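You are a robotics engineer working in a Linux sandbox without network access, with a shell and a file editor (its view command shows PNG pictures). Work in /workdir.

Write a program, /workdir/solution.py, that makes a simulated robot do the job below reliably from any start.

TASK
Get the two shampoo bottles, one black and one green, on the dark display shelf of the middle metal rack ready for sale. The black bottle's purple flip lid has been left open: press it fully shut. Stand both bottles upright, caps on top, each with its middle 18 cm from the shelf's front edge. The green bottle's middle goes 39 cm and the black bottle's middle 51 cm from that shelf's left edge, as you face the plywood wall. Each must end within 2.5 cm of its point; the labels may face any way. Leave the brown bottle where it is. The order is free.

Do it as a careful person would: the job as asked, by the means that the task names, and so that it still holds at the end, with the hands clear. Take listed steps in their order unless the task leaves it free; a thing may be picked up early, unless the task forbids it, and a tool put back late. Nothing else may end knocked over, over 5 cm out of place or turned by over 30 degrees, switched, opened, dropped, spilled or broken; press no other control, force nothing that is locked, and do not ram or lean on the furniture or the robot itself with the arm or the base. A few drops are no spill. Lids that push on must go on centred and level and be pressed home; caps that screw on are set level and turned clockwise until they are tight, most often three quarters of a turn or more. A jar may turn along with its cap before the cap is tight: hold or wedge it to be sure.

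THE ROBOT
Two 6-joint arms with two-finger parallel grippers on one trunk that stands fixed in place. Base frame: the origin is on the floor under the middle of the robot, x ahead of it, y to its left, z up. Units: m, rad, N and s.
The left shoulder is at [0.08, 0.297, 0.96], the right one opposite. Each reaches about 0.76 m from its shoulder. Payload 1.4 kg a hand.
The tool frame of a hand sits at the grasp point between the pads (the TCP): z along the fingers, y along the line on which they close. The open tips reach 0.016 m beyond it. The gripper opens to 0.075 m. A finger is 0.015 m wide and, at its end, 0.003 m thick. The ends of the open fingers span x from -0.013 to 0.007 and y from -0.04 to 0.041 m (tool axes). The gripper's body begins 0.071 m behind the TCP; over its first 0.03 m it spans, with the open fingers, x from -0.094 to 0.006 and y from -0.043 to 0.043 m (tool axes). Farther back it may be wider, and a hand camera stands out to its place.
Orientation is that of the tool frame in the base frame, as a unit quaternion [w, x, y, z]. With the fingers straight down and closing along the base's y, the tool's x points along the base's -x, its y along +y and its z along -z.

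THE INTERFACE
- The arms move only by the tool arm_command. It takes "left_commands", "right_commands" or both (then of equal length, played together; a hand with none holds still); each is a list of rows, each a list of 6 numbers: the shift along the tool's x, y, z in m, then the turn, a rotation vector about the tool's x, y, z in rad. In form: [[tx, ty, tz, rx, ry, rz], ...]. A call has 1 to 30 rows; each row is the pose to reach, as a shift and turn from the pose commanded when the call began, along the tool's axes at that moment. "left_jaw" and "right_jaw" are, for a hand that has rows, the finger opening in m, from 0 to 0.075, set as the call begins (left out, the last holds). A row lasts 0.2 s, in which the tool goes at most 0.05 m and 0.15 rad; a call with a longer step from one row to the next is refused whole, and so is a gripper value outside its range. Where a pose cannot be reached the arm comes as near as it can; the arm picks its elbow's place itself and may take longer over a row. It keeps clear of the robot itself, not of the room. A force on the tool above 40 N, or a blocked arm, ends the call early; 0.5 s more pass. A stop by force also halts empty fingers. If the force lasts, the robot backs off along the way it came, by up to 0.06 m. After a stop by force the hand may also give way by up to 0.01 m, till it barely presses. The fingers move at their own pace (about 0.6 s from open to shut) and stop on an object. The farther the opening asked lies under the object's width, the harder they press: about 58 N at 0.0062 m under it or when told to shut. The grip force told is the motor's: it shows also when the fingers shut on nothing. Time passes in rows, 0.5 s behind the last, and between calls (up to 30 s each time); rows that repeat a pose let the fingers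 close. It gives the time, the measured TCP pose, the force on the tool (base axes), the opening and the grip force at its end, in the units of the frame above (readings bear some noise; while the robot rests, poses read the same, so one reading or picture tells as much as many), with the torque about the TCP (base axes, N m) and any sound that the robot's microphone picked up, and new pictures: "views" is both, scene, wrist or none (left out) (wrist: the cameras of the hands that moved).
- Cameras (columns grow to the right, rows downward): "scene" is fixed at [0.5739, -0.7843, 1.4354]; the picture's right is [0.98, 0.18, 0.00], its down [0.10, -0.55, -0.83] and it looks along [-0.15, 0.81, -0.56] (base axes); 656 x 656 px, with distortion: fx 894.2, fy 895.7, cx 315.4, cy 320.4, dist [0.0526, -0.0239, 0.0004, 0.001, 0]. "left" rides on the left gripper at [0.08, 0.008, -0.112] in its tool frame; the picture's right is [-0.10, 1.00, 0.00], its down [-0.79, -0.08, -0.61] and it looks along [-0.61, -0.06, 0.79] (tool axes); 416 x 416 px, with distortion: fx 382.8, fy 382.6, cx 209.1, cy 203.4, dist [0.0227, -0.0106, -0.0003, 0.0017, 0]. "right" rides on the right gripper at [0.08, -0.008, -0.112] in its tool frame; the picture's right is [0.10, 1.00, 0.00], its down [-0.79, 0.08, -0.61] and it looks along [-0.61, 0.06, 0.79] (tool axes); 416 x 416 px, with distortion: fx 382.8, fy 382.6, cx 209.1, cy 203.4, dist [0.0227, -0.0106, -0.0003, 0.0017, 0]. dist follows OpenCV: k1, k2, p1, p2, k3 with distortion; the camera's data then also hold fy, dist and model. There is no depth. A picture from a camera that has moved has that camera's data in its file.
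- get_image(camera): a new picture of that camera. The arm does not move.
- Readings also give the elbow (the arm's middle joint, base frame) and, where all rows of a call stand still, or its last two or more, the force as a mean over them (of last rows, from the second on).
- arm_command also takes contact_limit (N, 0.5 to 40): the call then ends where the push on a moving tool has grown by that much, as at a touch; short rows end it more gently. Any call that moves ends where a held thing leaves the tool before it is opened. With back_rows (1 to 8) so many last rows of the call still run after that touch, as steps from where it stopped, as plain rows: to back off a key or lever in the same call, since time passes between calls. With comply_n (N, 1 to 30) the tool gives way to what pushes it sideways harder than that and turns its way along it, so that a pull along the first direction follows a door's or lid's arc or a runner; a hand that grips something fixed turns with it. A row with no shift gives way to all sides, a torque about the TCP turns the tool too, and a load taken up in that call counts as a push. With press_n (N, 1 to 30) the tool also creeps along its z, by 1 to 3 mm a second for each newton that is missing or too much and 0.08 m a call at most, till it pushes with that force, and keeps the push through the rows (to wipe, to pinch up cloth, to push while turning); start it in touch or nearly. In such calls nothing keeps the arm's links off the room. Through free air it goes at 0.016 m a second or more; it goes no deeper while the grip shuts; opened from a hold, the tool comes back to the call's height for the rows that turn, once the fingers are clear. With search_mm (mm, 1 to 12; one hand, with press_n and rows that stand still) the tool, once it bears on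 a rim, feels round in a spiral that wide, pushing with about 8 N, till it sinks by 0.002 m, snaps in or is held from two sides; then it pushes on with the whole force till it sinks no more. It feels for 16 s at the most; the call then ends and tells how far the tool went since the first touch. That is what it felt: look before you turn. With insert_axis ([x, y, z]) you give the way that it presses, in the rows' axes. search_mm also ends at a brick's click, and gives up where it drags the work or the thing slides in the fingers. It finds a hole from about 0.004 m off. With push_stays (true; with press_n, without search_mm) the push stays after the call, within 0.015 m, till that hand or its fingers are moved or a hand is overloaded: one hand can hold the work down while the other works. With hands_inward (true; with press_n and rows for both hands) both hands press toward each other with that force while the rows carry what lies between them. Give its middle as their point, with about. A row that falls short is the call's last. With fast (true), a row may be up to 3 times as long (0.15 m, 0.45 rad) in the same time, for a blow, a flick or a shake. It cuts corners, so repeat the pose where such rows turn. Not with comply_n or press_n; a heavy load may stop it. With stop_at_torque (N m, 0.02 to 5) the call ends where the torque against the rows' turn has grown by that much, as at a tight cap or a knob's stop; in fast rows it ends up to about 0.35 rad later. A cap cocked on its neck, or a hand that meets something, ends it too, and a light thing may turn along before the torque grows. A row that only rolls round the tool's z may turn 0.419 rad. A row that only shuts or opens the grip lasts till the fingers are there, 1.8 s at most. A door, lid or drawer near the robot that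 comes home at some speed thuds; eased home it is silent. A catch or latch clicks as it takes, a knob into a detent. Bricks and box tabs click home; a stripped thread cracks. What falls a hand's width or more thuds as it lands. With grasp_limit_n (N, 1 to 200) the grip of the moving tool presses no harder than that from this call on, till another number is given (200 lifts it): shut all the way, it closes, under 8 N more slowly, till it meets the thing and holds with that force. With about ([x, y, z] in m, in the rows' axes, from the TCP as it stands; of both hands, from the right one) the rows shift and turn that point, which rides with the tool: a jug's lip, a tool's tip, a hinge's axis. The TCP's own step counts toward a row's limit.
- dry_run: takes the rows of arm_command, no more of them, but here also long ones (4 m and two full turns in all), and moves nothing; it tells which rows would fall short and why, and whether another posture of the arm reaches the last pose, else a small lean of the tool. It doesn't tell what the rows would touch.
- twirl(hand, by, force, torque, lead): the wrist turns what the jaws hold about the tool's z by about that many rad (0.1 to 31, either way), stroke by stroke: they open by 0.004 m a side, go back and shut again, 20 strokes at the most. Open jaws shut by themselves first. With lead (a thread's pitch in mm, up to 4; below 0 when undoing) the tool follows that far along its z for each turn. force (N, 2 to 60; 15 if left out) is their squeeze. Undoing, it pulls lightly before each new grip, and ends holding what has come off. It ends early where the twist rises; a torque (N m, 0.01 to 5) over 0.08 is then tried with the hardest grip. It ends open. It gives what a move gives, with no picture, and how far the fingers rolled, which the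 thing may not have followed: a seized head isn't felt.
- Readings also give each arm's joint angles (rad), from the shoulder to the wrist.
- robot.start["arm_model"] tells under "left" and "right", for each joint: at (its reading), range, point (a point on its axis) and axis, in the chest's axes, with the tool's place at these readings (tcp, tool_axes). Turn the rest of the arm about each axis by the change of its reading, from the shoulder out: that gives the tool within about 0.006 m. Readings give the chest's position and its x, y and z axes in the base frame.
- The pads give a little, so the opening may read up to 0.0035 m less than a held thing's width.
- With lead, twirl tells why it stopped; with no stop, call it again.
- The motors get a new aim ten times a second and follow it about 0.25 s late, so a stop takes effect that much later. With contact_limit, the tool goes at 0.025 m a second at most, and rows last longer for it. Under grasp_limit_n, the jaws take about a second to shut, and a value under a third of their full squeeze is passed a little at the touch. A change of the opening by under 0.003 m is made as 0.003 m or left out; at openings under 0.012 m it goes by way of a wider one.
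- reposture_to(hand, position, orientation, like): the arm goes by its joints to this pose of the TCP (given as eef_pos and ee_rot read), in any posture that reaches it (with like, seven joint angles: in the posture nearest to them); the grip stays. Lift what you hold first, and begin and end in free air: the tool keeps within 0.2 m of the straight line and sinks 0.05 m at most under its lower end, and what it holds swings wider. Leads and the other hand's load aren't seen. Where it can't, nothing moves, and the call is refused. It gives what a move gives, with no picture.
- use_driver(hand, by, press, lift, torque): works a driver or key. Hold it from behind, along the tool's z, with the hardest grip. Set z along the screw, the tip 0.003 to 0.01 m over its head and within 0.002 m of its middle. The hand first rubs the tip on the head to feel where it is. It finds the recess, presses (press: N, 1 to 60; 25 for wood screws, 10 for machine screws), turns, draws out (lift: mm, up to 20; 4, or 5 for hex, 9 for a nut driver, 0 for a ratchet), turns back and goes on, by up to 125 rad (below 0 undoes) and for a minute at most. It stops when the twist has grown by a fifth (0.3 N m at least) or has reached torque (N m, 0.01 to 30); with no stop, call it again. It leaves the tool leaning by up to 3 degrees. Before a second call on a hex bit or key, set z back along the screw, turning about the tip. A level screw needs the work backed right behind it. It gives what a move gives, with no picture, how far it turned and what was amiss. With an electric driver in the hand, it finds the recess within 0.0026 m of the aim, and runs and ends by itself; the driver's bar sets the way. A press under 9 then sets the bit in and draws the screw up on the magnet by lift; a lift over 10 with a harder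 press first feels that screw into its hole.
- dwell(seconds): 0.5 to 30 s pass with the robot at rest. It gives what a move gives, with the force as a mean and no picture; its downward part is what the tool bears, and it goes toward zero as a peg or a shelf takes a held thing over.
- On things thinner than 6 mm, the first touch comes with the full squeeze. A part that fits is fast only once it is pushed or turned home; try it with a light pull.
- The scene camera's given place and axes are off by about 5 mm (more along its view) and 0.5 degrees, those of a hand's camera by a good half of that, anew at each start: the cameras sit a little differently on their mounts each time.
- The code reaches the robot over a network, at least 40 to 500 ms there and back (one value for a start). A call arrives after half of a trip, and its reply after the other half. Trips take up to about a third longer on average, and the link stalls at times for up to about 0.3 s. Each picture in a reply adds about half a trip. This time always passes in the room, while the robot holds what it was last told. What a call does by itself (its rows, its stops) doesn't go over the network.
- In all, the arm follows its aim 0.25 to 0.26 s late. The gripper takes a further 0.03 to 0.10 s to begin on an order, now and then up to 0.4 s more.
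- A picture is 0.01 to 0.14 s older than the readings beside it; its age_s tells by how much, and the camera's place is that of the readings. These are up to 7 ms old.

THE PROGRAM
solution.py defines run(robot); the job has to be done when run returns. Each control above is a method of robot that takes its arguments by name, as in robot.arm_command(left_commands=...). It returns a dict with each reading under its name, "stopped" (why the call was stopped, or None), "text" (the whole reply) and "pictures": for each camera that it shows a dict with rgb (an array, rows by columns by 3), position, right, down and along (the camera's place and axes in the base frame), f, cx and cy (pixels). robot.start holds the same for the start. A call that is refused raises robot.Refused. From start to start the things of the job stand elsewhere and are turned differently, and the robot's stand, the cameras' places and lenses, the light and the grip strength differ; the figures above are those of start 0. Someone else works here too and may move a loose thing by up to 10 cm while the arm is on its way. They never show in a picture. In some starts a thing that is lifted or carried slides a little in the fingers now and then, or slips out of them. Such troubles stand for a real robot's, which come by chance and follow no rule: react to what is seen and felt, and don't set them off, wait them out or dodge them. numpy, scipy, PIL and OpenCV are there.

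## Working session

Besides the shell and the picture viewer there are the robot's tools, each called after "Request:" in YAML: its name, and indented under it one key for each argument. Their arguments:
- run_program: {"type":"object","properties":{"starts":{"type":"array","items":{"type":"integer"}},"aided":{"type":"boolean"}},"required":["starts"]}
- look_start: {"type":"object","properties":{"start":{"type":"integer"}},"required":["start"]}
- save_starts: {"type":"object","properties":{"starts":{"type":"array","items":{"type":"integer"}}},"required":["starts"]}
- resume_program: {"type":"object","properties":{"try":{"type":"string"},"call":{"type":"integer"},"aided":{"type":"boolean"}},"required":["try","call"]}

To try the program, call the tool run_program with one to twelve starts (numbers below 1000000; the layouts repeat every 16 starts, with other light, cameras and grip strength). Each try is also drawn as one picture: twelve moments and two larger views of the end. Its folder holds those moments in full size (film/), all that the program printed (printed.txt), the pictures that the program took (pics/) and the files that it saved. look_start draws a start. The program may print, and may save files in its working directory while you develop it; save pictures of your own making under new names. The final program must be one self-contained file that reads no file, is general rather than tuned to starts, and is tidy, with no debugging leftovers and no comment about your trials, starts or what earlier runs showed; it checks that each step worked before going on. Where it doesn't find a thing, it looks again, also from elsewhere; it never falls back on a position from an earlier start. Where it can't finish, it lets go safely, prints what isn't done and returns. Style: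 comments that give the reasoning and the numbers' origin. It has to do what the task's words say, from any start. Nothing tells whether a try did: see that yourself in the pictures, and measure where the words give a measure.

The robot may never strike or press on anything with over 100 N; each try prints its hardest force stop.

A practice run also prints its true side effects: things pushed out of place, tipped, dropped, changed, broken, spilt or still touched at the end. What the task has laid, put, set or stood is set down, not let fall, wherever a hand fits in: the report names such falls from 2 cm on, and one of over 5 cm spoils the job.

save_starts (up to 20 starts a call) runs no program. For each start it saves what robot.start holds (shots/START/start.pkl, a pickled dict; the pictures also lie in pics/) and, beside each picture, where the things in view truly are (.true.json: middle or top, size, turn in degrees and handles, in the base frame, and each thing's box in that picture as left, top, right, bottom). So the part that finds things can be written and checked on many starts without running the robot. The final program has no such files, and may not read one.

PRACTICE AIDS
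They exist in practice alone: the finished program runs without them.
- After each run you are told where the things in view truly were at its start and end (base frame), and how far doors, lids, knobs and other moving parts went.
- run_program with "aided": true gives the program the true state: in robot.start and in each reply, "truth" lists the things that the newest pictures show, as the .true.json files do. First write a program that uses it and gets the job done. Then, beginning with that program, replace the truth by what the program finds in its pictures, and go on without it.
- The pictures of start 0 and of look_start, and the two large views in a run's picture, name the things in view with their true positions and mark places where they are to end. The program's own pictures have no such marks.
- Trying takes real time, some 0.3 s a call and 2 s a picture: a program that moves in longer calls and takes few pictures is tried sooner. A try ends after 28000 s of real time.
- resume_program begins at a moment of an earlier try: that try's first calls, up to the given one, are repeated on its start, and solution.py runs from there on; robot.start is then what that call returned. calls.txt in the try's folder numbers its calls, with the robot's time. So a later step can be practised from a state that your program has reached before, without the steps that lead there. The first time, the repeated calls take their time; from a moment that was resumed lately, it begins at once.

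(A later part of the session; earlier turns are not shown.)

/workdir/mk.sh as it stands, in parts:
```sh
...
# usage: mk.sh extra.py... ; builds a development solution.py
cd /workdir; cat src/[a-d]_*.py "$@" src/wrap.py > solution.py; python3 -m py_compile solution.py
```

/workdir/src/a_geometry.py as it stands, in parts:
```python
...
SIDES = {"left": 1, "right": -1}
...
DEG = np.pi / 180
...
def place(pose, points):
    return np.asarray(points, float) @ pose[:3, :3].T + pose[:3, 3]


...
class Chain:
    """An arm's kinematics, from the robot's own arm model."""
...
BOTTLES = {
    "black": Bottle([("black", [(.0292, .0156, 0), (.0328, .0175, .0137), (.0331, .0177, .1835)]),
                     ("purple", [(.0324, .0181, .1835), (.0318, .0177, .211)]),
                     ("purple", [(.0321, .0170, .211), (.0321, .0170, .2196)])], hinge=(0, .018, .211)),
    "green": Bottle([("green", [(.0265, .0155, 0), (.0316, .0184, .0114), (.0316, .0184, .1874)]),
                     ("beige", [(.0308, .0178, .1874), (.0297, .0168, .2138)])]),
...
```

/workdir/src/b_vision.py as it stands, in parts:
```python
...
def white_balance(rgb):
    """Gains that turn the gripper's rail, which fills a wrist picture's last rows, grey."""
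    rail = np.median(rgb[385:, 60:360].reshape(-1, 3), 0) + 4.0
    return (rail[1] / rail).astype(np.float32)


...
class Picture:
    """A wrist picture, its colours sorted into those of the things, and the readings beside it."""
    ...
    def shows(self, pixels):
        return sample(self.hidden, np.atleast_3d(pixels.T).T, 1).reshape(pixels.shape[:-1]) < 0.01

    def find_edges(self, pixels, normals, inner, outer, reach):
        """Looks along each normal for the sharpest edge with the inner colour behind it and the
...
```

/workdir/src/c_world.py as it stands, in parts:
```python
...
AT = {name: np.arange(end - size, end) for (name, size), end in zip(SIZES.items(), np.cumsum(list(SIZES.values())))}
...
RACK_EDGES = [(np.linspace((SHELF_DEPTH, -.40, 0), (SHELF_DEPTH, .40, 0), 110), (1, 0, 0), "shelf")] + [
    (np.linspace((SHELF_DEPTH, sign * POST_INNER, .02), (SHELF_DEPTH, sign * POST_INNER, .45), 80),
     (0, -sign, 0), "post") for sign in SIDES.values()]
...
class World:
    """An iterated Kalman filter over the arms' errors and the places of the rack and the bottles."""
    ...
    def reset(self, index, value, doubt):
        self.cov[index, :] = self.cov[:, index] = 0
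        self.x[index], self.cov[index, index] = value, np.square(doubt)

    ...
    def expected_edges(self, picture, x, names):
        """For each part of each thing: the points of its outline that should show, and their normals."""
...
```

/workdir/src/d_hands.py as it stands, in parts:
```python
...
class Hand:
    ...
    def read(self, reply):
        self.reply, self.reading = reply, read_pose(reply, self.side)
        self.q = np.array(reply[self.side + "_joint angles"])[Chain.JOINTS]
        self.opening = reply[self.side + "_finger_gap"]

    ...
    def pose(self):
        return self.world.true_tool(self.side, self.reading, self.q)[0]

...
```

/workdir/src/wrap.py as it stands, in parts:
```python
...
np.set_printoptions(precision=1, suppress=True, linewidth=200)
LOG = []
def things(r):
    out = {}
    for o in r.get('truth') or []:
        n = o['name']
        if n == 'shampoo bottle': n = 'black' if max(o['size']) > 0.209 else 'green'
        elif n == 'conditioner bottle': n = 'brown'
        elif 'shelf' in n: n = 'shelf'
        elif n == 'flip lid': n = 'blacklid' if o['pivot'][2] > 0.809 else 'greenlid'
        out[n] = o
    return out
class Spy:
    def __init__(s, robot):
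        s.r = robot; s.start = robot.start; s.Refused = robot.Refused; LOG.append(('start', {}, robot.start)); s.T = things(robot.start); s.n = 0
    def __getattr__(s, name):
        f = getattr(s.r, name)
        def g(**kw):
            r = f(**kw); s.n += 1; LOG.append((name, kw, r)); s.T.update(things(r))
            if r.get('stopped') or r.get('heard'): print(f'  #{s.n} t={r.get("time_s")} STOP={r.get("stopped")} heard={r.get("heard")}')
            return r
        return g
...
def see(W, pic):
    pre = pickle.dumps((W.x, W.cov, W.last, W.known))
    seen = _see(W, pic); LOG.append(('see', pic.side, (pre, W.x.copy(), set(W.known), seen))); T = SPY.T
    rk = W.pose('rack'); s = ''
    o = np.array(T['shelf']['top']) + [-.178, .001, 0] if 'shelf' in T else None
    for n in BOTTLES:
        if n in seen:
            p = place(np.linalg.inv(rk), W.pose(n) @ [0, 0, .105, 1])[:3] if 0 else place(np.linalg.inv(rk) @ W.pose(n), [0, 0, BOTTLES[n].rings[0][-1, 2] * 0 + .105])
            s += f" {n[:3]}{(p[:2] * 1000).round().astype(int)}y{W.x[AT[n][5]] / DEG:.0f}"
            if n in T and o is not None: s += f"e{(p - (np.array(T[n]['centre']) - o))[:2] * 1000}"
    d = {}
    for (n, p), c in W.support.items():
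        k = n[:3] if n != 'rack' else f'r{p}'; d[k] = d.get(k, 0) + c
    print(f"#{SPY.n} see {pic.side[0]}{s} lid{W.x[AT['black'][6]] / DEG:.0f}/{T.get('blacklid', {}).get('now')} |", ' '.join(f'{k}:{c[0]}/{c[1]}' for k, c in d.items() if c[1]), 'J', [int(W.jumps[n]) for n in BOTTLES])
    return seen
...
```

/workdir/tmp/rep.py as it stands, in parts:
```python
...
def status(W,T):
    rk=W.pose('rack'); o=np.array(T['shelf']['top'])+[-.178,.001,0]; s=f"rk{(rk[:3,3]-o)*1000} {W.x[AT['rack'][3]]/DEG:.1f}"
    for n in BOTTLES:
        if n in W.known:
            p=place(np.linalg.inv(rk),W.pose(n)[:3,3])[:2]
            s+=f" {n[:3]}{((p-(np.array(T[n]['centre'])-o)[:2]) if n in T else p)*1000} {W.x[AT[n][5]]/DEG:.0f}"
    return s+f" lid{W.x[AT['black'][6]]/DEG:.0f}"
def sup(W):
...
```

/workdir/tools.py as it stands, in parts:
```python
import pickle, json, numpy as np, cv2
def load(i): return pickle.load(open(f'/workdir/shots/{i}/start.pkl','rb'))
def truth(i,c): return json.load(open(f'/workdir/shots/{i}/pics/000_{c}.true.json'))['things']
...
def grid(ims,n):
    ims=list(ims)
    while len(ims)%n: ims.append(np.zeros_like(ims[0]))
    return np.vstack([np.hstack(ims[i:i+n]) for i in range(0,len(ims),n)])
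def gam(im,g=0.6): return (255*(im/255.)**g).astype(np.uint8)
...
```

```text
truly, at the end (base frame, m): flip lid middle [0.492, -0.074, 0.83], turned to 80.0 degrees (shut 0.0, open 165.0); shampoo bottle middle [0.492, -0.093, 0.705], turned 0.0 degrees; middle rack display shelf top [0.578, -0.001, 0.6], turned -90.0 degrees; shampoo bottle middle [0.462, 0.082, 0.703], turned 0.0 degrees; flip lid middle [0.462, 0.082, 0.81], turned to -0.0 degrees (shut 0.0, open 165.0)
truly, parts that move: flip lid turns from 0 (shut) to 165 (open) degrees: 80 at the start, 80 to 80 on the way, 80 at the end; flip lid turns from 0 (shut) to 165 (open) degrees: -0 at the start, -0 to -0 on the way, -0 at the end
]y1e[4.4 0.8] bro[203 143]y0e[-0.3 -1.7] lid80/80.0 | bro:33/37 bla:84/95 r0:69/70 r2:26/27 J [0, 0, 0]
#7 see l bla[ 94 -95]y1e[ 1.7 -1.8] gre[64 81]y1e[ 2.3 -0.7] bro[205 144]y0e[ 1.9 -0.7] lid79/80.0 | bro:29/47 gre:92/95 bla:36/42 r0:40/40 J [2, 0, 0]
#8 see r bla[ 95 -94]y1e[ 2.6 -1.5] bro[205 145]y0e[ 2.2 -0.5] lid79/80.0 | bro:29/38 bla:93/109 r0:36/36 J [0, 0, 0]
{'stopped': None, 'text': "left hand would fall short: row 2 (row 2: the arm would meet the robot's body; short by 0.379 m and 0.0 rad; another posture of the arm reaches the last pose)", 'left hand would fall short': "row 2 (row 2: the arm would meet the robot's body; short by 0.379 m and 0.0 rad; another posture of the arm reaches the last pose)", 'truth': [{'name': 'flip lid', 'centre': [0.492, -0.074, 0.83], 'handles': [[0.492, -0.081, 0.849]], 'moves': 'turns', 'axis': [-1.0, 0.0, 0.0], 'pivot': [0.492, -0.075, 0.811], 'now': 80.0, 'shut_open': [0.0, 165.0]}, {'name': 'shampoo bottle', 'centre': [0.492, -0.093, 0.705], 'size': [0.067, 0.038, 0.211], 'yaw': 0.0, 'tilt': 0, 'foot_top_z': [0.6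, 0.811]}, {'name': 'middle rack display shelf', 'top': [0.578, -0.001, 0.6], 'size': [0.815, 0.327], 'yaw': -90.0}, {'name': 'shampoo bottle', 'centre': [0.462, 0.082, 0.703], 'size': [0.063, 0.036, 0.206], 'yaw': 0.0, 'tilt': 0, 'foot_top_z': [0.6, 0.806]}, {'name': 'flip lid', 'centre': [0.462, 0.082, 0.81], 'handles': [[0.462, 0.062, 0.807]], 'moves': 'turns', 'axis': [-1.0, 0.0, 0.0], 'pivot': [0.462, 0.1, 0.806], 'now': -0.0, 'shut_open': [0.0, 165.0]}], 'pictures': {}}
{'stopped': None, 'text': 'every row is in reach', 'every row is in reach': '', 'truth': [{'name': 'flip lid', 'centre': [0.492, -0.074, 0.83], 'handles': [[0.492, -0.081, 0.849]], 'moves': 'turns', 'axis': [-1.0, 0.0, 0.0], 'pivot': [0.492, -0.075, 0.811], 'now': 80.0, 'shut_open': [0.0, 165.0]}, {'name': 'shampoo bottle', 'centre': [0.492, -0.093, 0.705], 'size': [0.067, 0.038, 0.211], 'yaw': 0.0, 'tilt': 0, 'foot_top_z': [0.6, 0.811]}, {'name': 'middle rack display shelf', 'top': [0.578, -0.001, 0.6], 'size': [0.815, 0.327], 'yaw': -90.0}, {'name': 'shampoo bottle', 'centre': [0.462, 0.082, 0.703], 'size': [0.063, 0.036, 0.206], 'yaw': 0.0, 'tilt': 0, 'foot_top_z': [0.6, 0.806]}, {'name': 'flip lid', 'centre': [0.462, 0.082, 0.81], 'handles': [[0.462, 0.062, 0.807]], 'moves': 'turns', 'axis': [-1.0, 0.0, 0.0], 'pivot': [0.462, 0.1, 0.806], 'now': -0.0, 'shut_open': [0.0, 165.0]}], 'pictures': {}}
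calls 10 pictures 6 real 17

start 21: the program ran to its end; ended at 22 s after 10 calls; force stops 0; side effects: none; picture: runs/011_start21/film.png
truly, at the start (base frame, m): flip lid middle [0.495, -0.008, 0.83], turned to 80.0 degrees (shut 0.0, open 165.0); shampoo bottle middle [0.495, -0.027, 0.705], turned 0.0 degrees; middle rack display shelf top [0.628, -0.101, 0.6], turned -90.0 degrees; shampoo bottle middle [0.492, 0.032, 0.703], turned 0.0 degrees; flip lid middle [0.492, 0.032, 0.81], turned to -0.0 degrees (shut 0.0, open 165.0); conditioner bottle middle [0.653, 0.125, 0.706], turned -86.0 degrees
truly, at the end (base frame, m): flip lid middle [0.495, -0.008, 0.83], turned to 80.0 degrees (shut 0.0, open 165.0); shampoo bottle middle [0.495, -0.027, 0.705], turned 0.0 degrees; middle rack display shelf top [0.628, -0.101, 0.6], turned -90.0 degrees; shampoo bottle middle [0.492, 0.032, 0.703], turned 0.0 degrees; flip lid middle [0.492, 0.032, 0.81], turned to -0.0 degrees (shut 0.0, open 165.0)
truly, parts that move: flip lid turns from 0 (shut) to 165 (open) degrees: 80 at the start, 80 to 80 on the way, 80 at the end; flip lid turns from 0 (shut) to 165 (open) degrees: -0 at the start, -0 to -0 on the way, -0 at the end
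a:65/81 r0:32/33 r2:0/41 J [0, 0, 0]
#5 see l gre[ 31 -19]y0e[ -10.8 -151. ] bro[199  72]y-0e[  -3.6 -153.5] lid80/80.0 | gre:86/88 bro:67/92 r0:39/62 r1:7/23 J [0, 1, 0]
#6 see r bla[ 36 -78]y0e[  -8.7 -150.8] gre[ 35 -19]y0e[  -7.  -150.7] bro[201  72]y-0e[  -2.1 -152.6] lid80/80.0 | bla:78/106 gre:65/83 bro:28/28 r0:57/57 r2:0/16 J [2, 1, 0]
#7 see l bla[ 38 -78]y-0e[  -7.3 -151. ] gre[ 35 -19]y0e[  -6.6 -151.3] bro[201  72]y-0e[  -2.  -152.7] lid79/80.0 | bla:41/46 gre:84/89 bro:33/59 r0:23/26 J [0, 0, 0]
#8 see r bla[ 39 -78]y-0e[  -6.  -150.9] gre[ 37 -19]y0e[  -5.4 -151. ] lid79/80.0 | bla:92/111 gre:55/55 r0:30/38 J [0, 0, 0]
{'stopped': None, 'text': 'every row is in reach', 'every row is in reach': '', 'truth': [{'name': 'flip lid', 'centre': [0.495, -0.008, 0.83], 'handles': [[0.495, -0.015, 0.849]], 'moves': 'turns', 'axis': [-1.0, 0.0, 0.0], 'pivot': [0.495, -0.009, 0.811], 'now': 80.0, 'shut_open': [0.0, 165.0]}, {'name': 'shampoo bottle', 'centre': [0.495, -0.027, 0.705], 'size': [0.067, 0.038, 0.211], 'yaw': 0.0, 'tilt': 0, 'foot_top_z': [0.6, 0.811]}, {'name': 'middle rack display shelf', 'top': [0.628, -0.101, 0.6], 'size': [0.815, 0.327], 'yaw': -90.0}, {'name': 'shampoo bottle', 'centre': [0.492, 0.032, 0.703], 'size': [0.063, 0.036, 0.206], 'yaw': 0.0, 'tilt': 0, 'foot_top_z': [0.6, 0.806]}, {'name': 'flip lid', 'centre': [0.492, 0.032, 0.81], 'handles': [[0.492, 0.012, 0.807]], 'moves': 'turns', 'axis': [-1.0, 0.0, 0.0], 'pivot': [0.492, 0.049, 0.806], 'now': -0.0, 'shut_open': [0.0, 165.0]}], 'pictures': {}}
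{'stopped': None, 'text': 'every row is in reach', 'every row is in reach': '', 'truth': [{'name': 'flip lid', 'centre': [0.495, -0.008, 0.83], 'handles': [[0.495, -0.015, 0.849]], 'moves': 'turns', 'axis': [-1.0, 0.0, 0.0], 'pivot': [0.495, -0.009, 0.811], 'now': 80.0, 'shut_open': [0.0, 165.0]}, {'name': 'shampoo bottle', 'centre': [0.495, -0.027, 0.705], 'size': [0.067, 0.038, 0.211], 'yaw': 0.0, 'tilt': 0, 'foot_top_z': [0.6, 0.811]}, {'name': 'middle rack display shelf', 'top': [0.628, -0.101, 0.6], 'size': [0.815, 0.327], 'yaw': -90.0}, {'name': 'shampoo bottle', 'centre': [0.492, 0.032, 0.703], 'size': [0.063, 0.036, 0.206], 'yaw': 0.0, 'tilt': 0, 'foot_top_z': [0.6, 0.806]}, {'name': 'flip lid', 'centre': [0.492, 0.032, 0.81], 'handles': [[0.492, 0.012, 0.807]], 'moves': 'turns', 'axis': [-1.0, 0.0, 0.0], 'pivot': [0.492, 0.049, 0.806], 'now': -0.0, 'shut_open': [0.0, 165.0]}], 'pictures': {}}
calls 10 pictures 6 real 17

start 22: the program ran to its end; ended at 19 s after 10 calls; force stops 0; side effects: none; picture: runs/011_start22/film.png
truly, at the start (base frame, m): flip lid middle [0.446, 0.024, 0.83], turned to 80.0 degrees (shut 0.0, open 165.0); shampoo bottle middle [0.446, 0.005, 0.705], turned 0.0 degrees; middle rack display shelf top [0.578, -0.05, 0.6], turned -90.0 degrees; shampoo bottle middle [0.438, 0.201, 0.703], turned 0.0 degrees; flip lid middle [0.438, 0.201, 0.81], turned to -0.0 degrees (shut 0.0, open 165.0)
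truly, at the end (base frame, m): flip lid middle [0.446, 0.024, 0.83], turned to 80.0 degrees (shut 0.0, open 165.0); shampoo bottle middle [0.446, 0.005, 0.705], turned 0.0 degrees; middle rack display shelf top [0.578, -0.05, 0.6], turned -90.0 degrees; shampoo bottle middle [0.438, 0.201, 0.703], turned 0.0 degrees; flip lid middle [0.438, 0.201, 0.81], turned to -0.0 degrees (shut 0.0, open 165.0)
truly, parts that move: flip lid turns from 0 (shut) to 165 (open) degrees: 80 at the start, 80 to 80 on the way, 80 at the end; flip lid turns from 0 (shut) to 165 (open) degrees: -0 at the start, -0 to -0 on the way, -0 at the end
03 343]y0 lid78/80.0 | gre:59/63 bro:69/86 bla:80/88 r0:41/41 J [0, 0, 0]
#6 see r bla[48 53]y0e[ 2.4 -1.1] lid79/80.0 | bla:95/104 r0:84/84 r2:51/52 J [0, 0, 0]
#7 see l bla[46 54]y0e[ 0.3 -0.5] gre[ 37 250]y0e[-0.6  0.4] bro[202 343]y0 lid78/80.0 | gre:64/67 bro:28/47 bla:84/99 r0:41/41 J [0, 0, 0]
#8 see r bla[47 53]y0e[ 0.8 -1. ] lid78/80.0 | bla:75/91 r0:48/48 J [0, 0, 0]
{'stopped': None, 'text': "left hand would fall short: row 2 (row 2: the arm would meet the robot's body; short by 0.391 m and 0.0 rad; another posture of the arm reaches the last pose)", 'left hand would fall short': "row 2 (row 2: the arm would meet the robot's body; short by 0.391 m and 0.0 rad; another posture of the arm reaches the last pose)", 'truth': [{'name': 'flip lid', 'centre': [0.446, 0.024, 0.83], 'handles': [[0.446, 0.017, 0.849]], 'moves': 'turns', 'axis': [-1.0, 0.0, 0.0], 'pivot': [0.446, 0.023, 0.811], 'now': 80.0, 'shut_open': [0.0, 165.0]}, {'name': 'shampoo bottle', 'centre': [0.446, 0.005, 0.705], 'size': [0.067, 0.038, 0.211], 'yaw': 0.0, 'tilt': 0, 'foot_top_z': [0.6, 0.811]}, {'name': 'middle rack display shelf', 'top': [0.578, -0.05, 0.6], 'size':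 [0.815, 0.327], 'yaw': -90.0}, {'name': 'shampoo bottle', 'centre': [0.438, 0.201, 0.703], 'size': [0.063, 0.036, 0.206], 'yaw': 0.0, 'tilt': 0, 'foot_top_z': [0.6, 0.806]}, {'name': 'flip lid', 'centre': [0.438, 0.201, 0.81], 'handles': [[0.438, 0.181, 0.807]], 'moves': 'turns', 'axis': [-1.0, 0.0, 0.0], 'pivot': [0.438, 0.219, 0.806], 'now': -0.0, 'shut_open': [0.0, 165.0]}], 'pictures': {}}
{'stopped': None, 'text': 'every row is in reach', 'every row is in reach': '', 'truth': [{'name': 'flip lid', 'centre': [0.446, 0.024, 0.83], 'handles': [[0.446, 0.017, 0.849]], 'moves': 'turns', 'axis': [-1.0, 0.0, 0.0], 'pivot': [0.446, 0.023, 0.811], 'now': 80.0, 'shut_open': [0.0, 165.0]}, {'name': 'shampoo bottle', 'centre': [0.446, 0.005, 0.705], 'size': [0.067, 0.038, 0.211], 'yaw': 0.0, 'tilt': 0, 'foot_top_z': [0.6, 0.811]}, {'name': 'middle rack display shelf', 'top': [0.578, -0.05, 0.6], 'size': [0.815, 0.327], 'yaw': -90.0}, {'name': 'shampoo bottle', 'centre': [0.438, 0.201, 0.703], 'size': [0.063, 0.036, 0.206], 'yaw': 0.0, 'tilt': 0, 'foot_top_z': [0.6, 0.806]}, {'name': 'flip lid', 'centre': [0.438, 0.201, 0.81], 'handles': [[0.438, 0.181, 0.807]], 'moves': 'turns', 'axis': [-1.0, 0.0, 0.0], 'pivot': [0.438, 0.219, 0.806], 'now': -0.0, 'shut_open': [0.0, 165.0]}], 'pictures': {}}
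calls 10 pictures 6 real 16

start 24: the program ran to its end; ended at 20 s after 10 calls; force stops 0; side effects: none; picture: runs/011_start24/film.png
truly, at the start (base frame, m): flip lid middle [0.442, 0.118, 0.83], turned to 80.0 degrees (shut 0.0, open 165.0); shampoo bottle middle [0.442, 0.099, 0.705], turned 0.0 degrees; middle rack display shelf top [0.578, -0.051, 0.6], turned -90.0 degrees; shampoo bottle middle [0.442, 0.243, 0.703], turned 0.0 degrees; flip lid middle [0.442, 0.243, 0.81], turned to -0.0 degrees (shut 0.0, open 165.0); conditioner bottle middle [0.603, 0.286, 0.706], turned -86.0 degrees
truly, at the end (base frame, m): flip lid middle [0.442, 0.118, 0.83], turned to 80.0 degrees (shut 0.0, open 165.0); shampoo bottle middle [0.442, 0.099, 0.705], turned 0.0 degrees; middle rack display shelf top [0.578, -0.051, 0.6], turned -90.0 degrees; shampoo bottle middle [0.442, 0.243, 0.703], turned 0.0 degrees; flip lid middle [0.442, 0.243, 0.81], turned to -0.0 degrees (shut 0.0, open 165.0)
truly, parts that move: flip lid turns from 0 (shut) to 165 (open) degrees: 80 at the start, 80 to 80 on the way, 80 at the end; flip lid turns from 0 (shut) to 165 (open) degrees: -0 at the start, -0 to -0 on the way, -0 at the end
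#3 see l bla[ 43 151]y-1e[0.7 2.1] gre[ 43 295]y-1e[1.2 1.7] lid81/80.0 | gre:93/103 bla:95/111 r0:19/21 r1:24/46 J [1, 2, 0]
#4 see r lid81/80.0 | r0:57/58 r2:6/15 J [0, 0, 0]
#5 see l bla[ 43 150]y-1e[1.2 1.4] gre[ 43 294]y-1e[1.4 1.1] lid80/80.0 | gre:58/67 bla:79/86 r0:47/51 r1:19/19 J [0, 0, 0]
#6 see r lid80/80.0 | r0:91/91 r2:40/42 J [0, 0, 0]
#7 see l bla[ 44 150]y-1e[2.2 1.2] gre[ 44 294]y-0e[2.  0.7] lid80/80.0 | gre:71/72 bla:91/104 r0:45/52 J [0, 0, 0]
#8 see r lid80/80.0 | r0:63/64 J [0, 0, 0]
{'stopped': None, 'text': 'every row is in reach', 'every row is in reach': '', 'truth': [{'name': 'flip lid', 'centre': [0.442, 0.118, 0.83], 'handles': [[0.442, 0.111, 0.849]], 'moves': 'turns', 'axis': [-1.0, 0.0, 0.0], 'pivot': [0.442, 0.117, 0.811], 'now': 80.0, 'shut_open': [0.0, 165.0]}, {'name': 'shampoo bottle', 'centre': [0.442, 0.099, 0.705], 'size': [0.067, 0.038, 0.211], 'yaw': 0.0, 'tilt': 0, 'foot_top_z': [0.6, 0.811]}, {'name': 'middle rack display shelf', 'top': [0.578, -0.051, 0.6], 'size': [0.815, 0.327], 'yaw': -90.0}, {'name': 'shampoo bottle', 'centre': [0.442, 0.243, 0.703], 'size': [0.063, 0.036, 0.206], 'yaw': 0.0, 'tilt': 0, 'foot_top_z': [0.6, 0.806]}, {'name': 'flip lid', 'centre': [0.442, 0.243, 0.81], 'handles': [[0.442, 0.223, 0.807]], 'moves': 'turns', 'axis': [-1.0, 0.0, 0.0], 'pivot': [0.442, 0.261, 0.806], 'now': -0.0, 'shut_open': [0.0, 165.0]}], 'pictures': {}}
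{'stopped': None, 'text': 'every row is in reach', 'every row is in reach': '', 'truth': [{'name': 'flip lid', 'centre': [0.442, 0.118, 0.83], 'handles': [[0.442, 0.111, 0.849]], 'moves': 'turns', 'axis': [-1.0, 0.0, 0.0], 'pivot': [0.442, 0.117, 0.811], 'now': 80.0, 'shut_open': [0.0, 165.0]}, {'name': 'shampoo bottle', 'centre': [0.442, 0.099, 0.705], 'size': [0.067, 0.038, 0.211], 'yaw': 0.0, 'tilt': 0, 'foot_top_z': [0.6, 0.811]}, {'name': 'middle rack display shelf', 'top': [0.578, -0.051, 0.6], 'size': [0.815, 0.327], 'yaw': -90.0}, {'name': 'shampoo bottle', 'centre': [0.442, 0.243, 0.703], 'size': [0.063, 0.036, 0.206], 'yaw': 0.0, 'tilt': 0, 'foot_top_z': [0.6, 0.806]}, {'name': 'flip lid', 'centre': [0.442, 0.243, 0.81], 'handles': [[0.442, 0.223, 0.807]], 'moves': 'turns', 'axis': [-1.0, 0.0, 0.0], 'pivot': [0.442, 0.261, 0.806], 'now': -0.0, 'shut_open': [0.0, 165.0]}], 'pictures': {}}
calls 10 pictures 6 real 17

start 26: the program ran to its end; ended at 18 s after 10 calls; force stops 0; side effects: none; picture: runs/011_start26/film.png
truly, at the start (base frame, m): flip lid middle [0.404, -0.237, 0.83], turned to 80.0 degrees (shut 0.0, open 165.0); shampoo bottle middle [0.404, -0.256, 0.705], turned 0.0 degrees; middle rack display shelf top [0.528, -0.101, 0.6], turned -90.0 degrees; shampoo bottle middle [0.378, -0.036, 0.703], turned 0.0 degrees; flip lid middle [0.378, -0.036, 0.81], turned to -0.0 degrees (shut 0.0, open 165.0); conditioner bottle middle [0.553, 0.072, 0.706], turned -86.0 degrees
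truly, at the end (base frame, m): flip lid middle [0.404, -0.237, 0.83], turned to 80.0 degrees (shut 0.0, open 165.0); shampoo bottle middle [0.404, -0.256, 0.705], turned 0.0 degrees; middle rack display shelf top [0.528, -0.101, 0.6], turned -90.0 degrees; shampoo bottle middle [0.378, -0.036, 0.703], turned 0.0 degrees; flip lid middle [0.378, -0.036, 0.81], turned to -0.0 degrees (shut 0.0, open 165.0); conditioner bottle middle [0.553, 0.072, 0.706], turned -86.0 degrees
truly, parts that move: flip lid turns from 0 (shut) to 165 (open) degrees: 80 at the start, 80 to 80 on the way, 80 at the end; flip lid turns from 0 (shut) to 165 (open) degrees: -0 at the start, -0 to -0 on the way, -0 at the end
56/56 bla:69/73 bro:25/28 r0:68/68 r2:15/15 J [0, 0, 8]
#7 see l gre[26 60]y-0e[-2.2 -4.4] bro[199 169]y1e[-4.1 -2.6] lid80/80.0 | gre:40/42 bro:65/88 r0:42/43 r1:11/11 J [0, 3, 8]
#8 see r bla[  52 -159]y-1e[-2. -3.] gre[25 61]y-0e[-2.7 -3.1] bro[199 170]y1e[-4.1 -2.2] lid80/80.0 | gre:85/93 bla:91/102 bro:52/61 r0:46/47 J [0, 0, 0]
{'stopped': None, 'text': 'every row is in reach', 'every row is in reach': '', 'truth': [{'name': 'flip lid', 'centre': [0.404, -0.237, 0.83], 'handles': [[0.404, -0.244, 0.849]], 'moves': 'turns', 'axis': [-1.0, 0.0, 0.0], 'pivot': [0.404, -0.238, 0.811], 'now': 80.0, 'shut_open': [0.0, 165.0]}, {'name': 'shampoo bottle', 'centre': [0.404, -0.256, 0.705], 'size': [0.067, 0.038, 0.211], 'yaw': 0.0, 'tilt': 0, 'foot_top_z': [0.6, 0.811]}, {'name': 'middle rack display shelf', 'top': [0.528, -0.101, 0.6], 'size': [0.815, 0.327], 'yaw': -90.0}, {'name': 'shampoo bottle', 'centre': [0.378, -0.036, 0.703], 'size': [0.063, 0.036, 0.206], 'yaw': 0.0, 'tilt': 0, 'foot_top_z': [0.6, 0.806]}, {'name': 'flip lid', 'centre': [0.378, -0.036, 0.81], 'handles':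 [[0.378, -0.056, 0.807]], 'moves': 'turns', 'axis': [-1.0, 0.0, 0.0], 'pivot': [0.378, -0.018, 0.806], 'now': -0.0, 'shut_open': [0.0, 165.0]}, {'name': 'conditioner bottle', 'centre': [0.553, 0.072, 0.706], 'size': [0.062, 0.044, 0.213], 'yaw': -86.0, 'tilt': 0, 'foot_top_z': [0.6, 0.813]}], 'pictures': {}}
{'stopped': None, 'text': 'every row is in reach', 'every row is in reach': '', 'truth': [{'name': 'flip lid', 'centre': [0.404, -0.237, 0.83], 'handles': [[0.404, -0.244, 0.849]], 'moves': 'turns', 'axis': [-1.0, 0.0, 0.0], 'pivot': [0.404, -0.238, 0.811], 'now': 80.0, 'shut_open': [0.0, 165.0]}, {'name': 'shampoo bottle', 'centre': [0.404, -0.256, 0.705], 'size': [0.067, 0.038, 0.211], 'yaw': 0.0, 'tilt': 0, 'foot_top_z': [0.6, 0.811]}, {'name': 'middle rack display shelf', 'top': [0.528, -0.101, 0.6], 'size': [0.815, 0.327], 'yaw': -90.0}, {'name': 'shampoo bottle', 'centre': [0.378, -0.036, 0.703], 'size': [0.063, 0.036, 0.206], 'yaw': 0.0, 'tilt': 0, 'foot_top_z': [0.6, 0.806]}, {'name': 'flip lid', 'centre': [0.378, -0.036, 0.81], 'handles': [[0.378, -0.056, 0.807]], 'moves': 'turns', 'axis': [-1.0, 0.0, 0.0], 'pivot': [0.378, -0.018, 0.806], 'now': -0.0, 'shut_open': [0.0, 165.0]}, {'name': 'conditioner bottle', 'centre': [0.553, 0.072, 0.706], 'size': [0.062, 0.044, 0.213], 'yaw': -86.0, 'tilt': 0, 'foot_top_z': [0.6, 0.813]}], 'pictures': {}}
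calls 10 pictures 6 real 15

start 28: the program ran to its end; ended at 21 s after 10 calls; force stops 0; side effects: none; picture: runs/011_start28/film.png
truly, at the start (base frame, m): flip lid middle [0.446, 0.065, 0.83], turned to 80.0 degrees (shut 0.0, open 165.0); shampoo bottle middle [0.446, 0.046, 0.705], turned 0.0 degrees; middle rack display shelf top [0.578, -0.1, 0.6], turned -90.0 degrees; shampoo bottle middle [0.449, 0.192, 0.703], turned 0.0 degrees; flip lid middle [0.449, 0.192, 0.81], turned to -0.0 degrees (shut 0.0, open 165.0); conditioner bottle middle [0.603, 0.265, 0.706], turned -86.0 degrees; flip lid middle [0.603, 0.265, 0.605], turned to 0.0 degrees (shut 0.0, open 165.0)
truly, at the end (base frame, m): flip lid middle [0.446, 0.065, 0.83], turned to 80.0 degrees (shut 0.0, open 165.0); shampoo bottle middle [0.446, 0.046, 0.705], turned 0.0 degrees; middle rack display shelf top [0.578, -0.1, 0.6], turned -90.0 degrees; shampoo bottle middle [0.449, 0.192, 0.703], turned 0.0 degrees; flip lid middle [0.449, 0.192, 0.81], turned to -0.0 degrees (shut 0.0, open 165.0)
truly, parts that move: flip lid turns from 0 (shut) to 165 (open) degrees: 80 at the start, 80 to 80 on the way, 80 at the end; flip lid turns from 0 (shut) to 165 (open) degrees: -0 at the start, -0 to -0 on the way, -0 at the end; flip lid turns from 0 (shut) to 165 (open) degrees: 0 at the start, 0 to 0 on the way, 0 at the end
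45 -27]y-1e[  -1.3 -172.4] gre[ 50 119]y-0e[   1.2 -171.8] bro[207 190]y0e[   3.9 -174.4] lid77/80.0 | gre:88/98 bla:81/92 bro:57/81 r0:13/32 r1:31/43 J [0, 2, 0]
#4 see r lid78/80.0 | r0:51/54 r2:0/52 J [0, 0, 0]
#5 see l bla[ 47 -20]y-1e[   1.5 -164.7] gre[ 54 127]y-0e[   4.7 -163.9] bro[209 198]y0e[   6.4 -166.2] lid78/80.0 | gre:64/69 bla:80/87 bro:78/99 r0:33/52 r1:18/40 J [3, 3, 15]
#6 see r lid78/80.0 | r0:76/76 r2:0/20 J [0, 0, 0]
#7 see l bla[ 47 -23]y-1e[   1.  -168.1] gre[ 52 124]y-0e[   2.6 -167.4] lid78/80.0 | gre:70/77 bla:90/100 r0:39/45 J [0, 1, 0]
#8 see r bla[ 48 -23]y-1e[   1.6 -167.7] lid78/80.0 | bla:42/47 r0:57/58 J [0, 0, 0]
{'stopped': None, 'text': 'every row is in reach', 'every row is in reach': '', 'truth': [{'name': 'flip lid', 'centre': [0.446, 0.065, 0.83], 'handles': [[0.446, 0.058, 0.849]], 'moves': 'turns', 'axis': [-1.0, 0.0, 0.0], 'pivot': [0.446, 0.064, 0.811], 'now': 80.0, 'shut_open': [0.0, 165.0]}, {'name': 'shampoo bottle', 'centre': [0.446, 0.046, 0.705], 'size': [0.067, 0.038, 0.211], 'yaw': 0.0, 'tilt': 0, 'foot_top_z': [0.6, 0.811]}, {'name': 'middle rack display shelf', 'top': [0.578, -0.1, 0.6], 'size': [0.815, 0.327], 'yaw': -90.0}, {'name': 'shampoo bottle', 'centre': [0.449, 0.192, 0.703], 'size': [0.063, 0.036, 0.206], 'yaw': 0.0, 'tilt': 0, 'foot_top_z': [0.6, 0.806]}, {'name': 'flip lid', 'centre': [0.449, 0.192, 0.81], 'handles': [[0.449, 0.172, 0.807]], 'moves': 'turns', 'axis': [-1.0, 0.0, 0.0], 'pivot': [0.449, 0.21, 0.806], 'now': -0.0, 'shut_open': [0.0, 165.0]}], 'pictures': {}}
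{'stopped': None, 'text': 'every row is in reach', 'every row is in reach': '', 'truth': [{'name': 'flip lid', 'centre': [0.446, 0.065, 0.83], 'handles': [[0.446, 0.058, 0.849]], 'moves': 'turns', 'axis': [-1.0, 0.0, 0.0], 'pivot': [0.446, 0.064, 0.811], 'now': 80.0, 'shut_open': [0.0, 165.0]}, {'name': 'shampoo bottle', 'centre': [0.446, 0.046, 0.705], 'size': [0.067, 0.038, 0.211], 'yaw': 0.0, 'tilt': 0, 'foot_top_z': [0.6, 0.811]}, {'name': 'middle rack display shelf', 'top': [0.578, -0.1, 0.6], 'size': [0.815, 0.327], 'yaw': -90.0}, {'name': 'shampoo bottle', 'centre': [0.449, 0.192, 0.703], 'size': [0.063, 0.036, 0.206], 'yaw': 0.0, 'tilt': 0, 'foot_top_z': [0.6, 0.806]}, {'name': 'flip lid', 'centre': [0.449, 0.192, 0.81], 'handles': [[0.449, 0.172, 0.807]], 'moves': 'turns', 'axis': [-1.0, 0.0, 0.0], 'pivot': [0.449, 0.21, 0.806], 'now': -0.0, 'shut_open': [0.0, 165.0]}], 'pictures': {}}
calls 10 pictures 6 real 18

start 30: the program ran to its end; ended at 20 s after 10 calls; force stops 0; side effects: none; picture: runs/011_start30/film.png
truly, at the start (base frame, m): flip lid middle [0.498, -0.008, 0.83], turned to 80.0 degrees (shut 0.0, open 165.0); shampoo bottle middle [0.498, -0.027, 0.705], turned 0.0 degrees; middle rack display shelf top [0.578, -0.051, 0.6], turned -90.0 degrees; shampoo bottle middle [0.47, 0.231, 0.703], turned 0.0 degrees; flip lid middle [0.47, 0.231, 0.81], turned to -0.0 degrees (shut 0.0, open 165.0)
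truly, at the end (base frame, m): flip lid middle [0.498, -0.008, 0.83], turned to 80.0 degrees (shut 0.0, open 165.0); shampoo bottle middle [0.498, -0.027, 0.705], turned 0.0 degrees; middle rack display shelf top [0.578, -0.051, 0.6], turned -90.0 degrees; shampoo bottle middle [0.47, 0.231, 0.703], turned 0.0 degrees; flip lid middle [0.47, 0.231, 0.81], turned to -0.0 degrees (shut 0.0, open 165.0)
truly, parts that move: flip lid turns from 0 (shut) to 165 (open) degrees: 80 at the start, 80 to 80 on the way, 80 at the end; flip lid turns from 0 (shut) to 165 (open) degrees: -0 at the start, -0 to -0 on the way, -0 at the end
#3 see l gre[ 67 281]y-0e[-3.2 -0.1] lid80/80.0 | gre:87/96 r0:21/26 r1:21/41 J [0, 8, 0]
#4 see r bla[88 32]y0e[-9.9  9.3] lid80/80.0 | bla:40/54 r0:44/45 r2:38/38 J [1, 0, 0]
#5 see l bla[98 22]y0e[-0.5 -0.8] gre[ 71 281]y-0e[0.9 0.4] lid78/80.0 | bla:47/60 gre:69/73 r0:48/55 r1:18/18 J [1, 0, 0]
#6 see r bla[96 23]y-0e[-1.6 -0.4] lid79/80.0 | bla:95/106 r0:77/77 r2:43/44 J [0, 0, 0]
#7 see l bla[98 22]y-0e[-0.3 -1.2] gre[ 71 281]y-0e[0.9 0. ] lid78/80.0 | bla:80/87 gre:47/49 r0:40/48 J [0, 0, 0]
#8 see r bla[98 23]y-0e[ 0.3 -0.3] lid79/80.0 | bla:100/111 r0:41/43 J [0, 0, 0]
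{'stopped': None, 'text': 'every row is in reach', 'every row is in reach': '', 'truth': [{'name': 'flip lid', 'centre': [0.498, -0.008, 0.83], 'handles': [[0.498, -0.015, 0.849]], 'moves': 'turns', 'axis': [-1.0, 0.0, 0.0], 'pivot': [0.498, -0.009, 0.811], 'now': 80.0, 'shut_open': [0.0, 165.0]}, {'name': 'shampoo bottle', 'centre': [0.498, -0.027, 0.705], 'size': [0.067, 0.038, 0.211], 'yaw': 0.0, 'tilt': 0, 'foot_top_z': [0.6, 0.811]}, {'name': 'middle rack display shelf', 'top': [0.578, -0.051, 0.6], 'size': [0.815, 0.327], 'yaw': -90.0}, {'name': 'shampoo bottle', 'centre': [0.47, 0.231, 0.703], 'size': [0.063, 0.036, 0.206], 'yaw': 0.0, 'tilt': 0, 'foot_top_z': [0.6, 0.806]}, {'name': 'flip lid', 'centre': [0.47, 0.231, 0.81], 'handles': [[0.47, 0.211, 0.807]], 'moves': 'turns', 'axis': [-1.0, 0.0, 0.0], 'pivot': [0.47, 0.249, 0.806], 'now': -0.0, 'shut_open': [0.0, 165.0]}], 'pictures': {}}
{'stopped': None, 'text': 'every row is in reach', 'every row is in reach': '', 'truth': [{'name': 'flip lid', 'centre': [0.498, -0.008, 0.83], 'handles': [[0.498, -0.015, 0.849]], 'moves': 'turns', 'axis': [-1.0, 0.0, 0.0], 'pivot': [0.498, -0.009, 0.811], 'now': 80.0, 'shut_open': [0.0, 165.0]}, {'name': 'shampoo bottle', 'centre': [0.498, -0.027, 0.705], 'size': [0.067, 0.038, 0.211], 'yaw': 0.0, 'tilt': 0, 'foot_top_z': [0.6, 0.811]}, {'name': 'middle rack display shelf', 'top': [0.578, -0.051, 0.6], 'size': [0.815, 0.327], 'yaw': -90.0}, {'name': 'shampoo bottle', 'centre': [0.47, 0.231, 0.703], 'size': [0.063, 0.036, 0.206], 'yaw': 0.0, 'tilt': 0, 'foot_top_z': [0.6, 0.806]}, {'name': 'flip lid', 'centre': [0.47, 0.231, 0.81], 'handles': [[0.47, 0.211, 0.807]], 'moves': 'turns', 'axis': [-1.0, 0.0, 0.0], 'pivot': [0.47, 0.249, 0.806], 'now': -0.0, 'shut_open': [0.0, 165.0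]}], 'pictures': {}}
calls 10 pictures 6 real 17

start 31: the program ran to its end; ended at 18 s after 10 calls; force stops 0; side effects: none; picture: runs/011_start31/film.png
truly, at the start (base frame, m): flip lid middle [0.467, -0.079, 0.83], turned to 80.0 degrees (shut 0.0, open 165.0); shampoo bottle middle [0.467, -0.098, 0.705], turned 0.0 degrees; middle rack display shelf top [0.578, -0.101, 0.6], turned -90.0 degrees; shampoo bottle middle [0.445, 0.095, 0.703], turned 0.0 degrees; flip lid middle [0.445, 0.095, 0.81], turned to -0.0 degrees (shut 0.0, open 165.0)
truly, at the end (base frame, m): flip lid middle [0.467, -0.079, 0.83], turned to 80.0 degrees (shut 0.0, open 165.0); shampoo bottle middle [0.467, -0.098, 0.705], turned 0.0 degrees; middle rack display shelf top [0.578, -0.101, 0.6], turned -90.0 degrees; shampoo bottle middle [0.445, 0.095, 0.703], turned 0.0 degrees; flip lid middle [0.445, 0.095, 0.81], turned to -0.0 degrees (shut 0.0, open 165.0)
truly, parts that move: flip lid turns from 0 (shut) to 165 (open) degrees: 80 at the start, 80 to 80 on the way, 80 at the end; flip lid turns from 0 (shut) to 165 (open) degrees: -0 at the start, -0 to -0 on the way, -0 at the end
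97 gre:66/72 r0:46/46 r1:74/79 J [0, 0, 0]
#6 see r bla[73  0]y0e[ 6.2 -2.1] bro[204 227]y0 lid80/80.0 | bla:90/94 bro:43/54 r0:80/80 r2:25/25 J [0, 0, 1]
#7 see l gre[ 43 193]y0e[-1.6 -2.3] bro[204 227]y0 lid80/80.0 | bro:40/69 gre:89/94 r0:38/39 r1:9/9 J [0, 0, 0]
#8 see r bla[70 -1]y1e[ 3.4 -2.8] bro[204 227]y0 lid80/80.0 | bla:100/114 bro:34/59 r0:29/30 J [0, 0, 0]
{'stopped': None, 'text': "left hand would fall short: row 2 (row 2: the arm would meet the robot's body; short by 0.381 m and 0.0 rad; another posture of the arm reaches the last pose)", 'left hand would fall short': "row 2 (row 2: the arm would meet the robot's body; short by 0.381 m and 0.0 rad; another posture of the arm reaches the last pose)", 'truth': [{'name': 'flip lid', 'centre': [0.467, -0.079, 0.83], 'handles': [[0.467, -0.086, 0.849]], 'moves': 'turns', 'axis': [-1.0, 0.0, 0.0], 'pivot': [0.467, -0.08, 0.811], 'now': 80.0, 'shut_open': [0.0, 165.0]}, {'name': 'shampoo bottle', 'centre': [0.467, -0.098, 0.705], 'size': [0.067, 0.038, 0.211], 'yaw': 0.0, 'tilt': 0, 'foot_top_z': [0.6, 0.811]}, {'name': 'middle rack display shelf', 'top': [0.578, -0.101, 0.6], 'size': [0.815, 0.327], 'yaw': -90.0}, {'name': 'shampoo bottle', 'centre': [0.445, 0.095, 0.703], 'size': [0.063, 0.036, 0.206], 'yaw': 0.0, 'tilt': 0, 'foot_top_z': [0.6, 0.806]}, {'name': 'flip lid', 'centre': [0.445, 0.095, 0.81], 'handles': [[0.445, 0.075, 0.807]], 'moves': 'turns', 'axis': [-1.0, 0.0, 0.0], 'pivot': [0.445, 0.113, 0.806], 'now': -0.0, 'shut_open': [0.0, 165.0]}], 'pictures': {}}
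{'stopped': None, 'text': 'every row is in reach', 'every row is in reach': '', 'truth': [{'name': 'flip lid', 'centre': [0.467, -0.079, 0.83], 'handles': [[0.467, -0.086, 0.849]], 'moves': 'turns', 'axis': [-1.0, 0.0, 0.0], 'pivot': [0.467, -0.08, 0.811], 'now': 80.0, 'shut_open': [0.0, 165.0]}, {'name': 'shampoo bottle', 'centre': [0.467, -0.098, 0.705], 'size': [0.067, 0.038, 0.211], 'yaw': 0.0, 'tilt': 0, 'foot_top_z': [0.6, 0.811]}, {'name': 'middle rack display shelf', 'top': [0.578, -0.101, 0.6], 'size': [0.815, 0.327], 'yaw': -90.0}, {'name': 'shampoo bottle', 'centre': [0.445, 0.095, 0.703], 'size': [0.063, 0.036, 0.206], 'yaw': 0.0, 'tilt': 0, 'foot_top_z': [0.6, 0.806]}, {'name': 'flip lid', 'centre': [0.445, 0.095, 0.81], 'handles': [[0.445, 0.075, 0.807]], 'moves': 'turns', 'axis': [-1.0, 0.0, 0.0], 'pivot': [0.445, 0.113, 0.806], 'now': -0.0, 'shut_open': [0.0, 165.0]}], 'pictures': {}}
calls 10 pictures 6 real 16

start 25: the program ran to its end; ended at 18 s after 10 calls; force stops 0; side effects: none; picture: runs/011_start25/film.png
truly, at the start (base frame, m): flip lid middle [0.541, -0.129, 0.83], turned to 80.0 degrees (shut 0.0, open 165.0); shampoo bottle middle [0.541, -0.148, 0.705], turned 0.0 degrees; middle rack display shelf top [0.628, -0.001, 0.6], turned -90.0 degrees; shampoo bottle middle [0.546, 0.116, 0.703], turned 0.0 degrees; flip lid middle [0.546, 0.116, 0.81], turned to -0.0 degrees (shut 0.0, open 165.0)
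truly, at the end (base frame, m): flip lid middle [0.541, -0.129, 0.83], turned to 80.0 degrees (shut 0.0, open 165.0); shampoo bottle middle [0.541, -0.148, 0.705], turned 0.0 degrees; middle rack display shelf top [0.628, -0.001, 0.6], turned -90.0 degrees; shampoo bottle middle [0.546, 0.116, 0.703], turned 0.0 degrees; flip lid middle [0.546, 0.116, 0.81], turned to -0.0 degrees (shut 0.0, open 165.0)
truly, parts that move: flip lid turns from 0 (shut) to 165 (open) degrees: 80 at the start, 80 to 80 on the way, 80 at the end; flip lid turns from 0 (shut) to 165 (open) degrees: -0 at the start, -0 to -0 on the way, -0 at the end
[204 217]y0 lid80/80.0 | gre:75/83 bro:76/92 r0:65/65 r1:21/22 J [0, 0, 0]
#6 see r bla[  93 -145]y1e[1.7 2.7] lid80/80.0 | gre:0/8 bla:86/98 r0:76/76 r2:17/19 J [0, 0, 0]
#7 see l gre[ 98 114]y-1e[ 2.4 -2.2] lid80/80.0 | gre:84/88 r0:51/52 J [0, 0, 0]
#8 see r bla[  97 -148]y1e[5.8 0.3] gre[ 99 115]y-2e[ 2.6 -0.9] lid79/80.0 | gre:30/34 bla:95/100 r0:48/48 J [0, 2, 0]
{'stopped': None, 'text': "left hand would fall short: row 2 (row 2: the arm would meet the robot's body; short by 0.386 m and 0.0 rad; another posture of the arm reaches the last pose)", 'left hand would fall short': "row 2 (row 2: the arm would meet the robot's body; short by 0.386 m and 0.0 rad; another posture of the arm reaches the last pose)", 'truth': [{'name': 'flip lid', 'centre': [0.541, -0.129, 0.83], 'handles': [[0.541, -0.136, 0.849]], 'moves': 'turns', 'axis': [-1.0, 0.0, 0.0], 'pivot': [0.541, -0.13, 0.811], 'now': 80.0, 'shut_open': [0.0, 165.0]}, {'name': 'shampoo bottle', 'centre': [0.541, -0.148, 0.705], 'size': [0.067, 0.038, 0.211], 'yaw': 0.0, 'tilt': 0, 'foot_top_z': [0.6, 0.811]}, {'name': 'middle rack display shelf', 'top': [0.628, -0.001, 0.6], 'size':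 [0.815, 0.327], 'yaw': -90.0}, {'name': 'shampoo bottle', 'centre': [0.546, 0.116, 0.703], 'size': [0.063, 0.036, 0.206], 'yaw': 0.0, 'tilt': 0, 'foot_top_z': [0.6, 0.806]}, {'name': 'flip lid', 'centre': [0.546, 0.116, 0.81], 'handles': [[0.546, 0.096, 0.807]], 'moves': 'turns', 'axis': [-1.0, 0.0, 0.0], 'pivot': [0.546, 0.133, 0.806], 'now': -0.0, 'shut_open': [0.0, 165.0]}], 'pictures': {}}
{'stopped': None, 'text': 'every row is in reach', 'every row is in reach': '', 'truth': [{'name': 'flip lid', 'centre': [0.541, -0.129, 0.83], 'handles': [[0.541, -0.136, 0.849]], 'moves': 'turns', 'axis': [-1.0, 0.0, 0.0], 'pivot': [0.541, -0.13, 0.811], 'now': 80.0, 'shut_open': [0.0, 165.0]}, {'name': 'shampoo bottle', 'centre': [0.541, -0.148, 0.705], 'size': [0.067, 0.038, 0.211], 'yaw': 0.0, 'tilt': 0, 'foot_top_z': [0.6, 0.811]}, {'name': 'middle rack display shelf', 'top': [0.628, -0.001, 0.6], 'size': [0.815, 0.327], 'yaw': -90.0}, {'name': 'shampoo bottle', 'centre': [0.546, 0.116, 0.703], 'size': [0.063, 0.036, 0.206], 'yaw': 0.0, 'tilt': 0, 'foot_top_z': [0.6, 0.806]}, {'name': 'flip lid', 'centre': [0.546, 0.116, 0.81], 'handles': [[0.546, 0.096, 0.807]], 'moves': 'turns', 'axis': [-1.0, 0.0, 0.0], 'pivot': [0.546, 0.133, 0.806], 'now': -0.0, 'shut_open': [0.0, 165.0]}], 'pictures': {}}
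calls 10 pictures 6 real 16
```

```bash
cd /workdir; python3 - <<'EOF'
s=open('src/wrap.py').read()
s=s.replace("LOG = []\n","""LOG = []
import builtins
OUT = open('dev.txt', 'w')
def print(*a, **k):
    builtins.print(*a, **k, file=OUT); OUT.flush()
    if a and str(a[0]).startswith(('Not', 'Done', 'Trace', 'calls')): builtins.print(*a, **k)
""")
open('src/wrap.py','w').write(s)
EOF
cat > tmp/rp.py <<'EOF'
import sys,time,glob; sys.path.insert(0,'/workdir')
import tools,pickle
exec(''.join(open(f).read() for f in sorted(glob.glob('/workdir/src/[a-z]_*.py'))))
np.set_printoptions(precision=1,suppress=True,linewidth=200)
exec('def things(r):'+open('/workdir/src/wrap.py').read().split('def things(r):')[1].split('class Spy')[0])
def load(run):
    L=pickle.load(open(glob.glob(f'/workdir/runs/{run}/log.pkl')[0],'rb')); S=L[0][2]; G={s:white_balance(S['pictures'][s]['rgb']) for s in SIDES}; T=things(S); pics=[]; n=0
    for l in L[1:]:
        if l[0]=='see':
            if pics: pics[-1].saved=l[2]
            continue
        n+=1; T.update(things(l[2]))
        for c in l[2].get('pictures',{}):
            if c in SIDES: p=Picture(l[2],c,G[c]); p.n=n; p.T=dict(T); pics.append(p)
    return S,pics,T
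def status(W,T):
    rk=W.pose('rack'); o=np.array(T['shelf']['top'])+[-.178,.001,0]; s=f"rk{(rk[:3,3]-o)*1000} {W.x[AT['rack'][3]]/DEG:.1f}"
    for n in BOTTLES:
        if n in W.known:
            p=place(np.linalg.inv(rk),W.pose(n)[:3,3])[:2]
            s+=f" {n[:3]}{((p-(np.array(T[n]['centre'])-o)[:2]) if n in T else p)*1000} {W.x[AT[n][5]]/DEG:.0f}"
    return s+f" lid{W.x[AT['black'][6]]/DEG:.0f}"
def sup(W):
    d={}
    for (n,p),c in W.support.items():
        k=n[:3] if n!='rack' else f'r{p}'; d[k]=d.get(k,0)+c
    return ' '.join(f'{k}:{c[0]}/{c[1]}' for k,c in d.items() if c[1])+' J'+str([int(W.jumps[n]) for n in BOTTLES])
def diag(W,pic,tag='',sc=1.,rows=335):
    im=cv2.resize(tools.gam(pic.data['rgb'][:,:,::-1]),None,fx=sc,fy=sc,interpolation=cv2.INTER_CUBIC)
    for (name,part),(P,n,uv) in W.expected_edges(pic,W.x,W.known).items():
        col=(RACK_EDGES[part][2],"wood") if name=="rack" else (BOTTLES[name].colours[part],None)
        f,o=pic.find_edges(uv,n,*col,4); sh=pic.shows(uv)
        for (u,v),ff,oo,s in zip(uv,f,o,sh):
            if s: cv2.circle(im,(int(round(((u+.5)*sc-.5)*16)),int(round(((v+.5)*sc-.5)*16))),15,(255,255,0) if ff and abs(oo)<2 else (0,200,255) if ff else (0,0,255),-1,cv2.LINE_AA,4)
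    cv2.putText(im,tag,(5,int(rows*sc)-6),0,0.5,(0,255,255),1); return im[:int(rows*sc)]
def new(S):
    W=World({s:Chain(S,s) for s in SIDES}); W.reset(AT['black'][[6]],80*DEG,.3); return W
EOF
cat > tmp/t1.py <<'EOF'
import sys; sys.path.insert(0,'/workdir/tmp')
from rp import *
ims=[]
for st in (21,28,18):
    S,pics,T=load(f'011_start{st}'); W=new(S)
    for p in pics[:4]:
        seen=W.see(p); ims.append(diag(W,p,f'{st} {p.n}'))
cv2.imwrite('tmp/w.png',tools.grid(ims,4))
EOF
python3 tmp/t1.py
```

```text
(no output)
```

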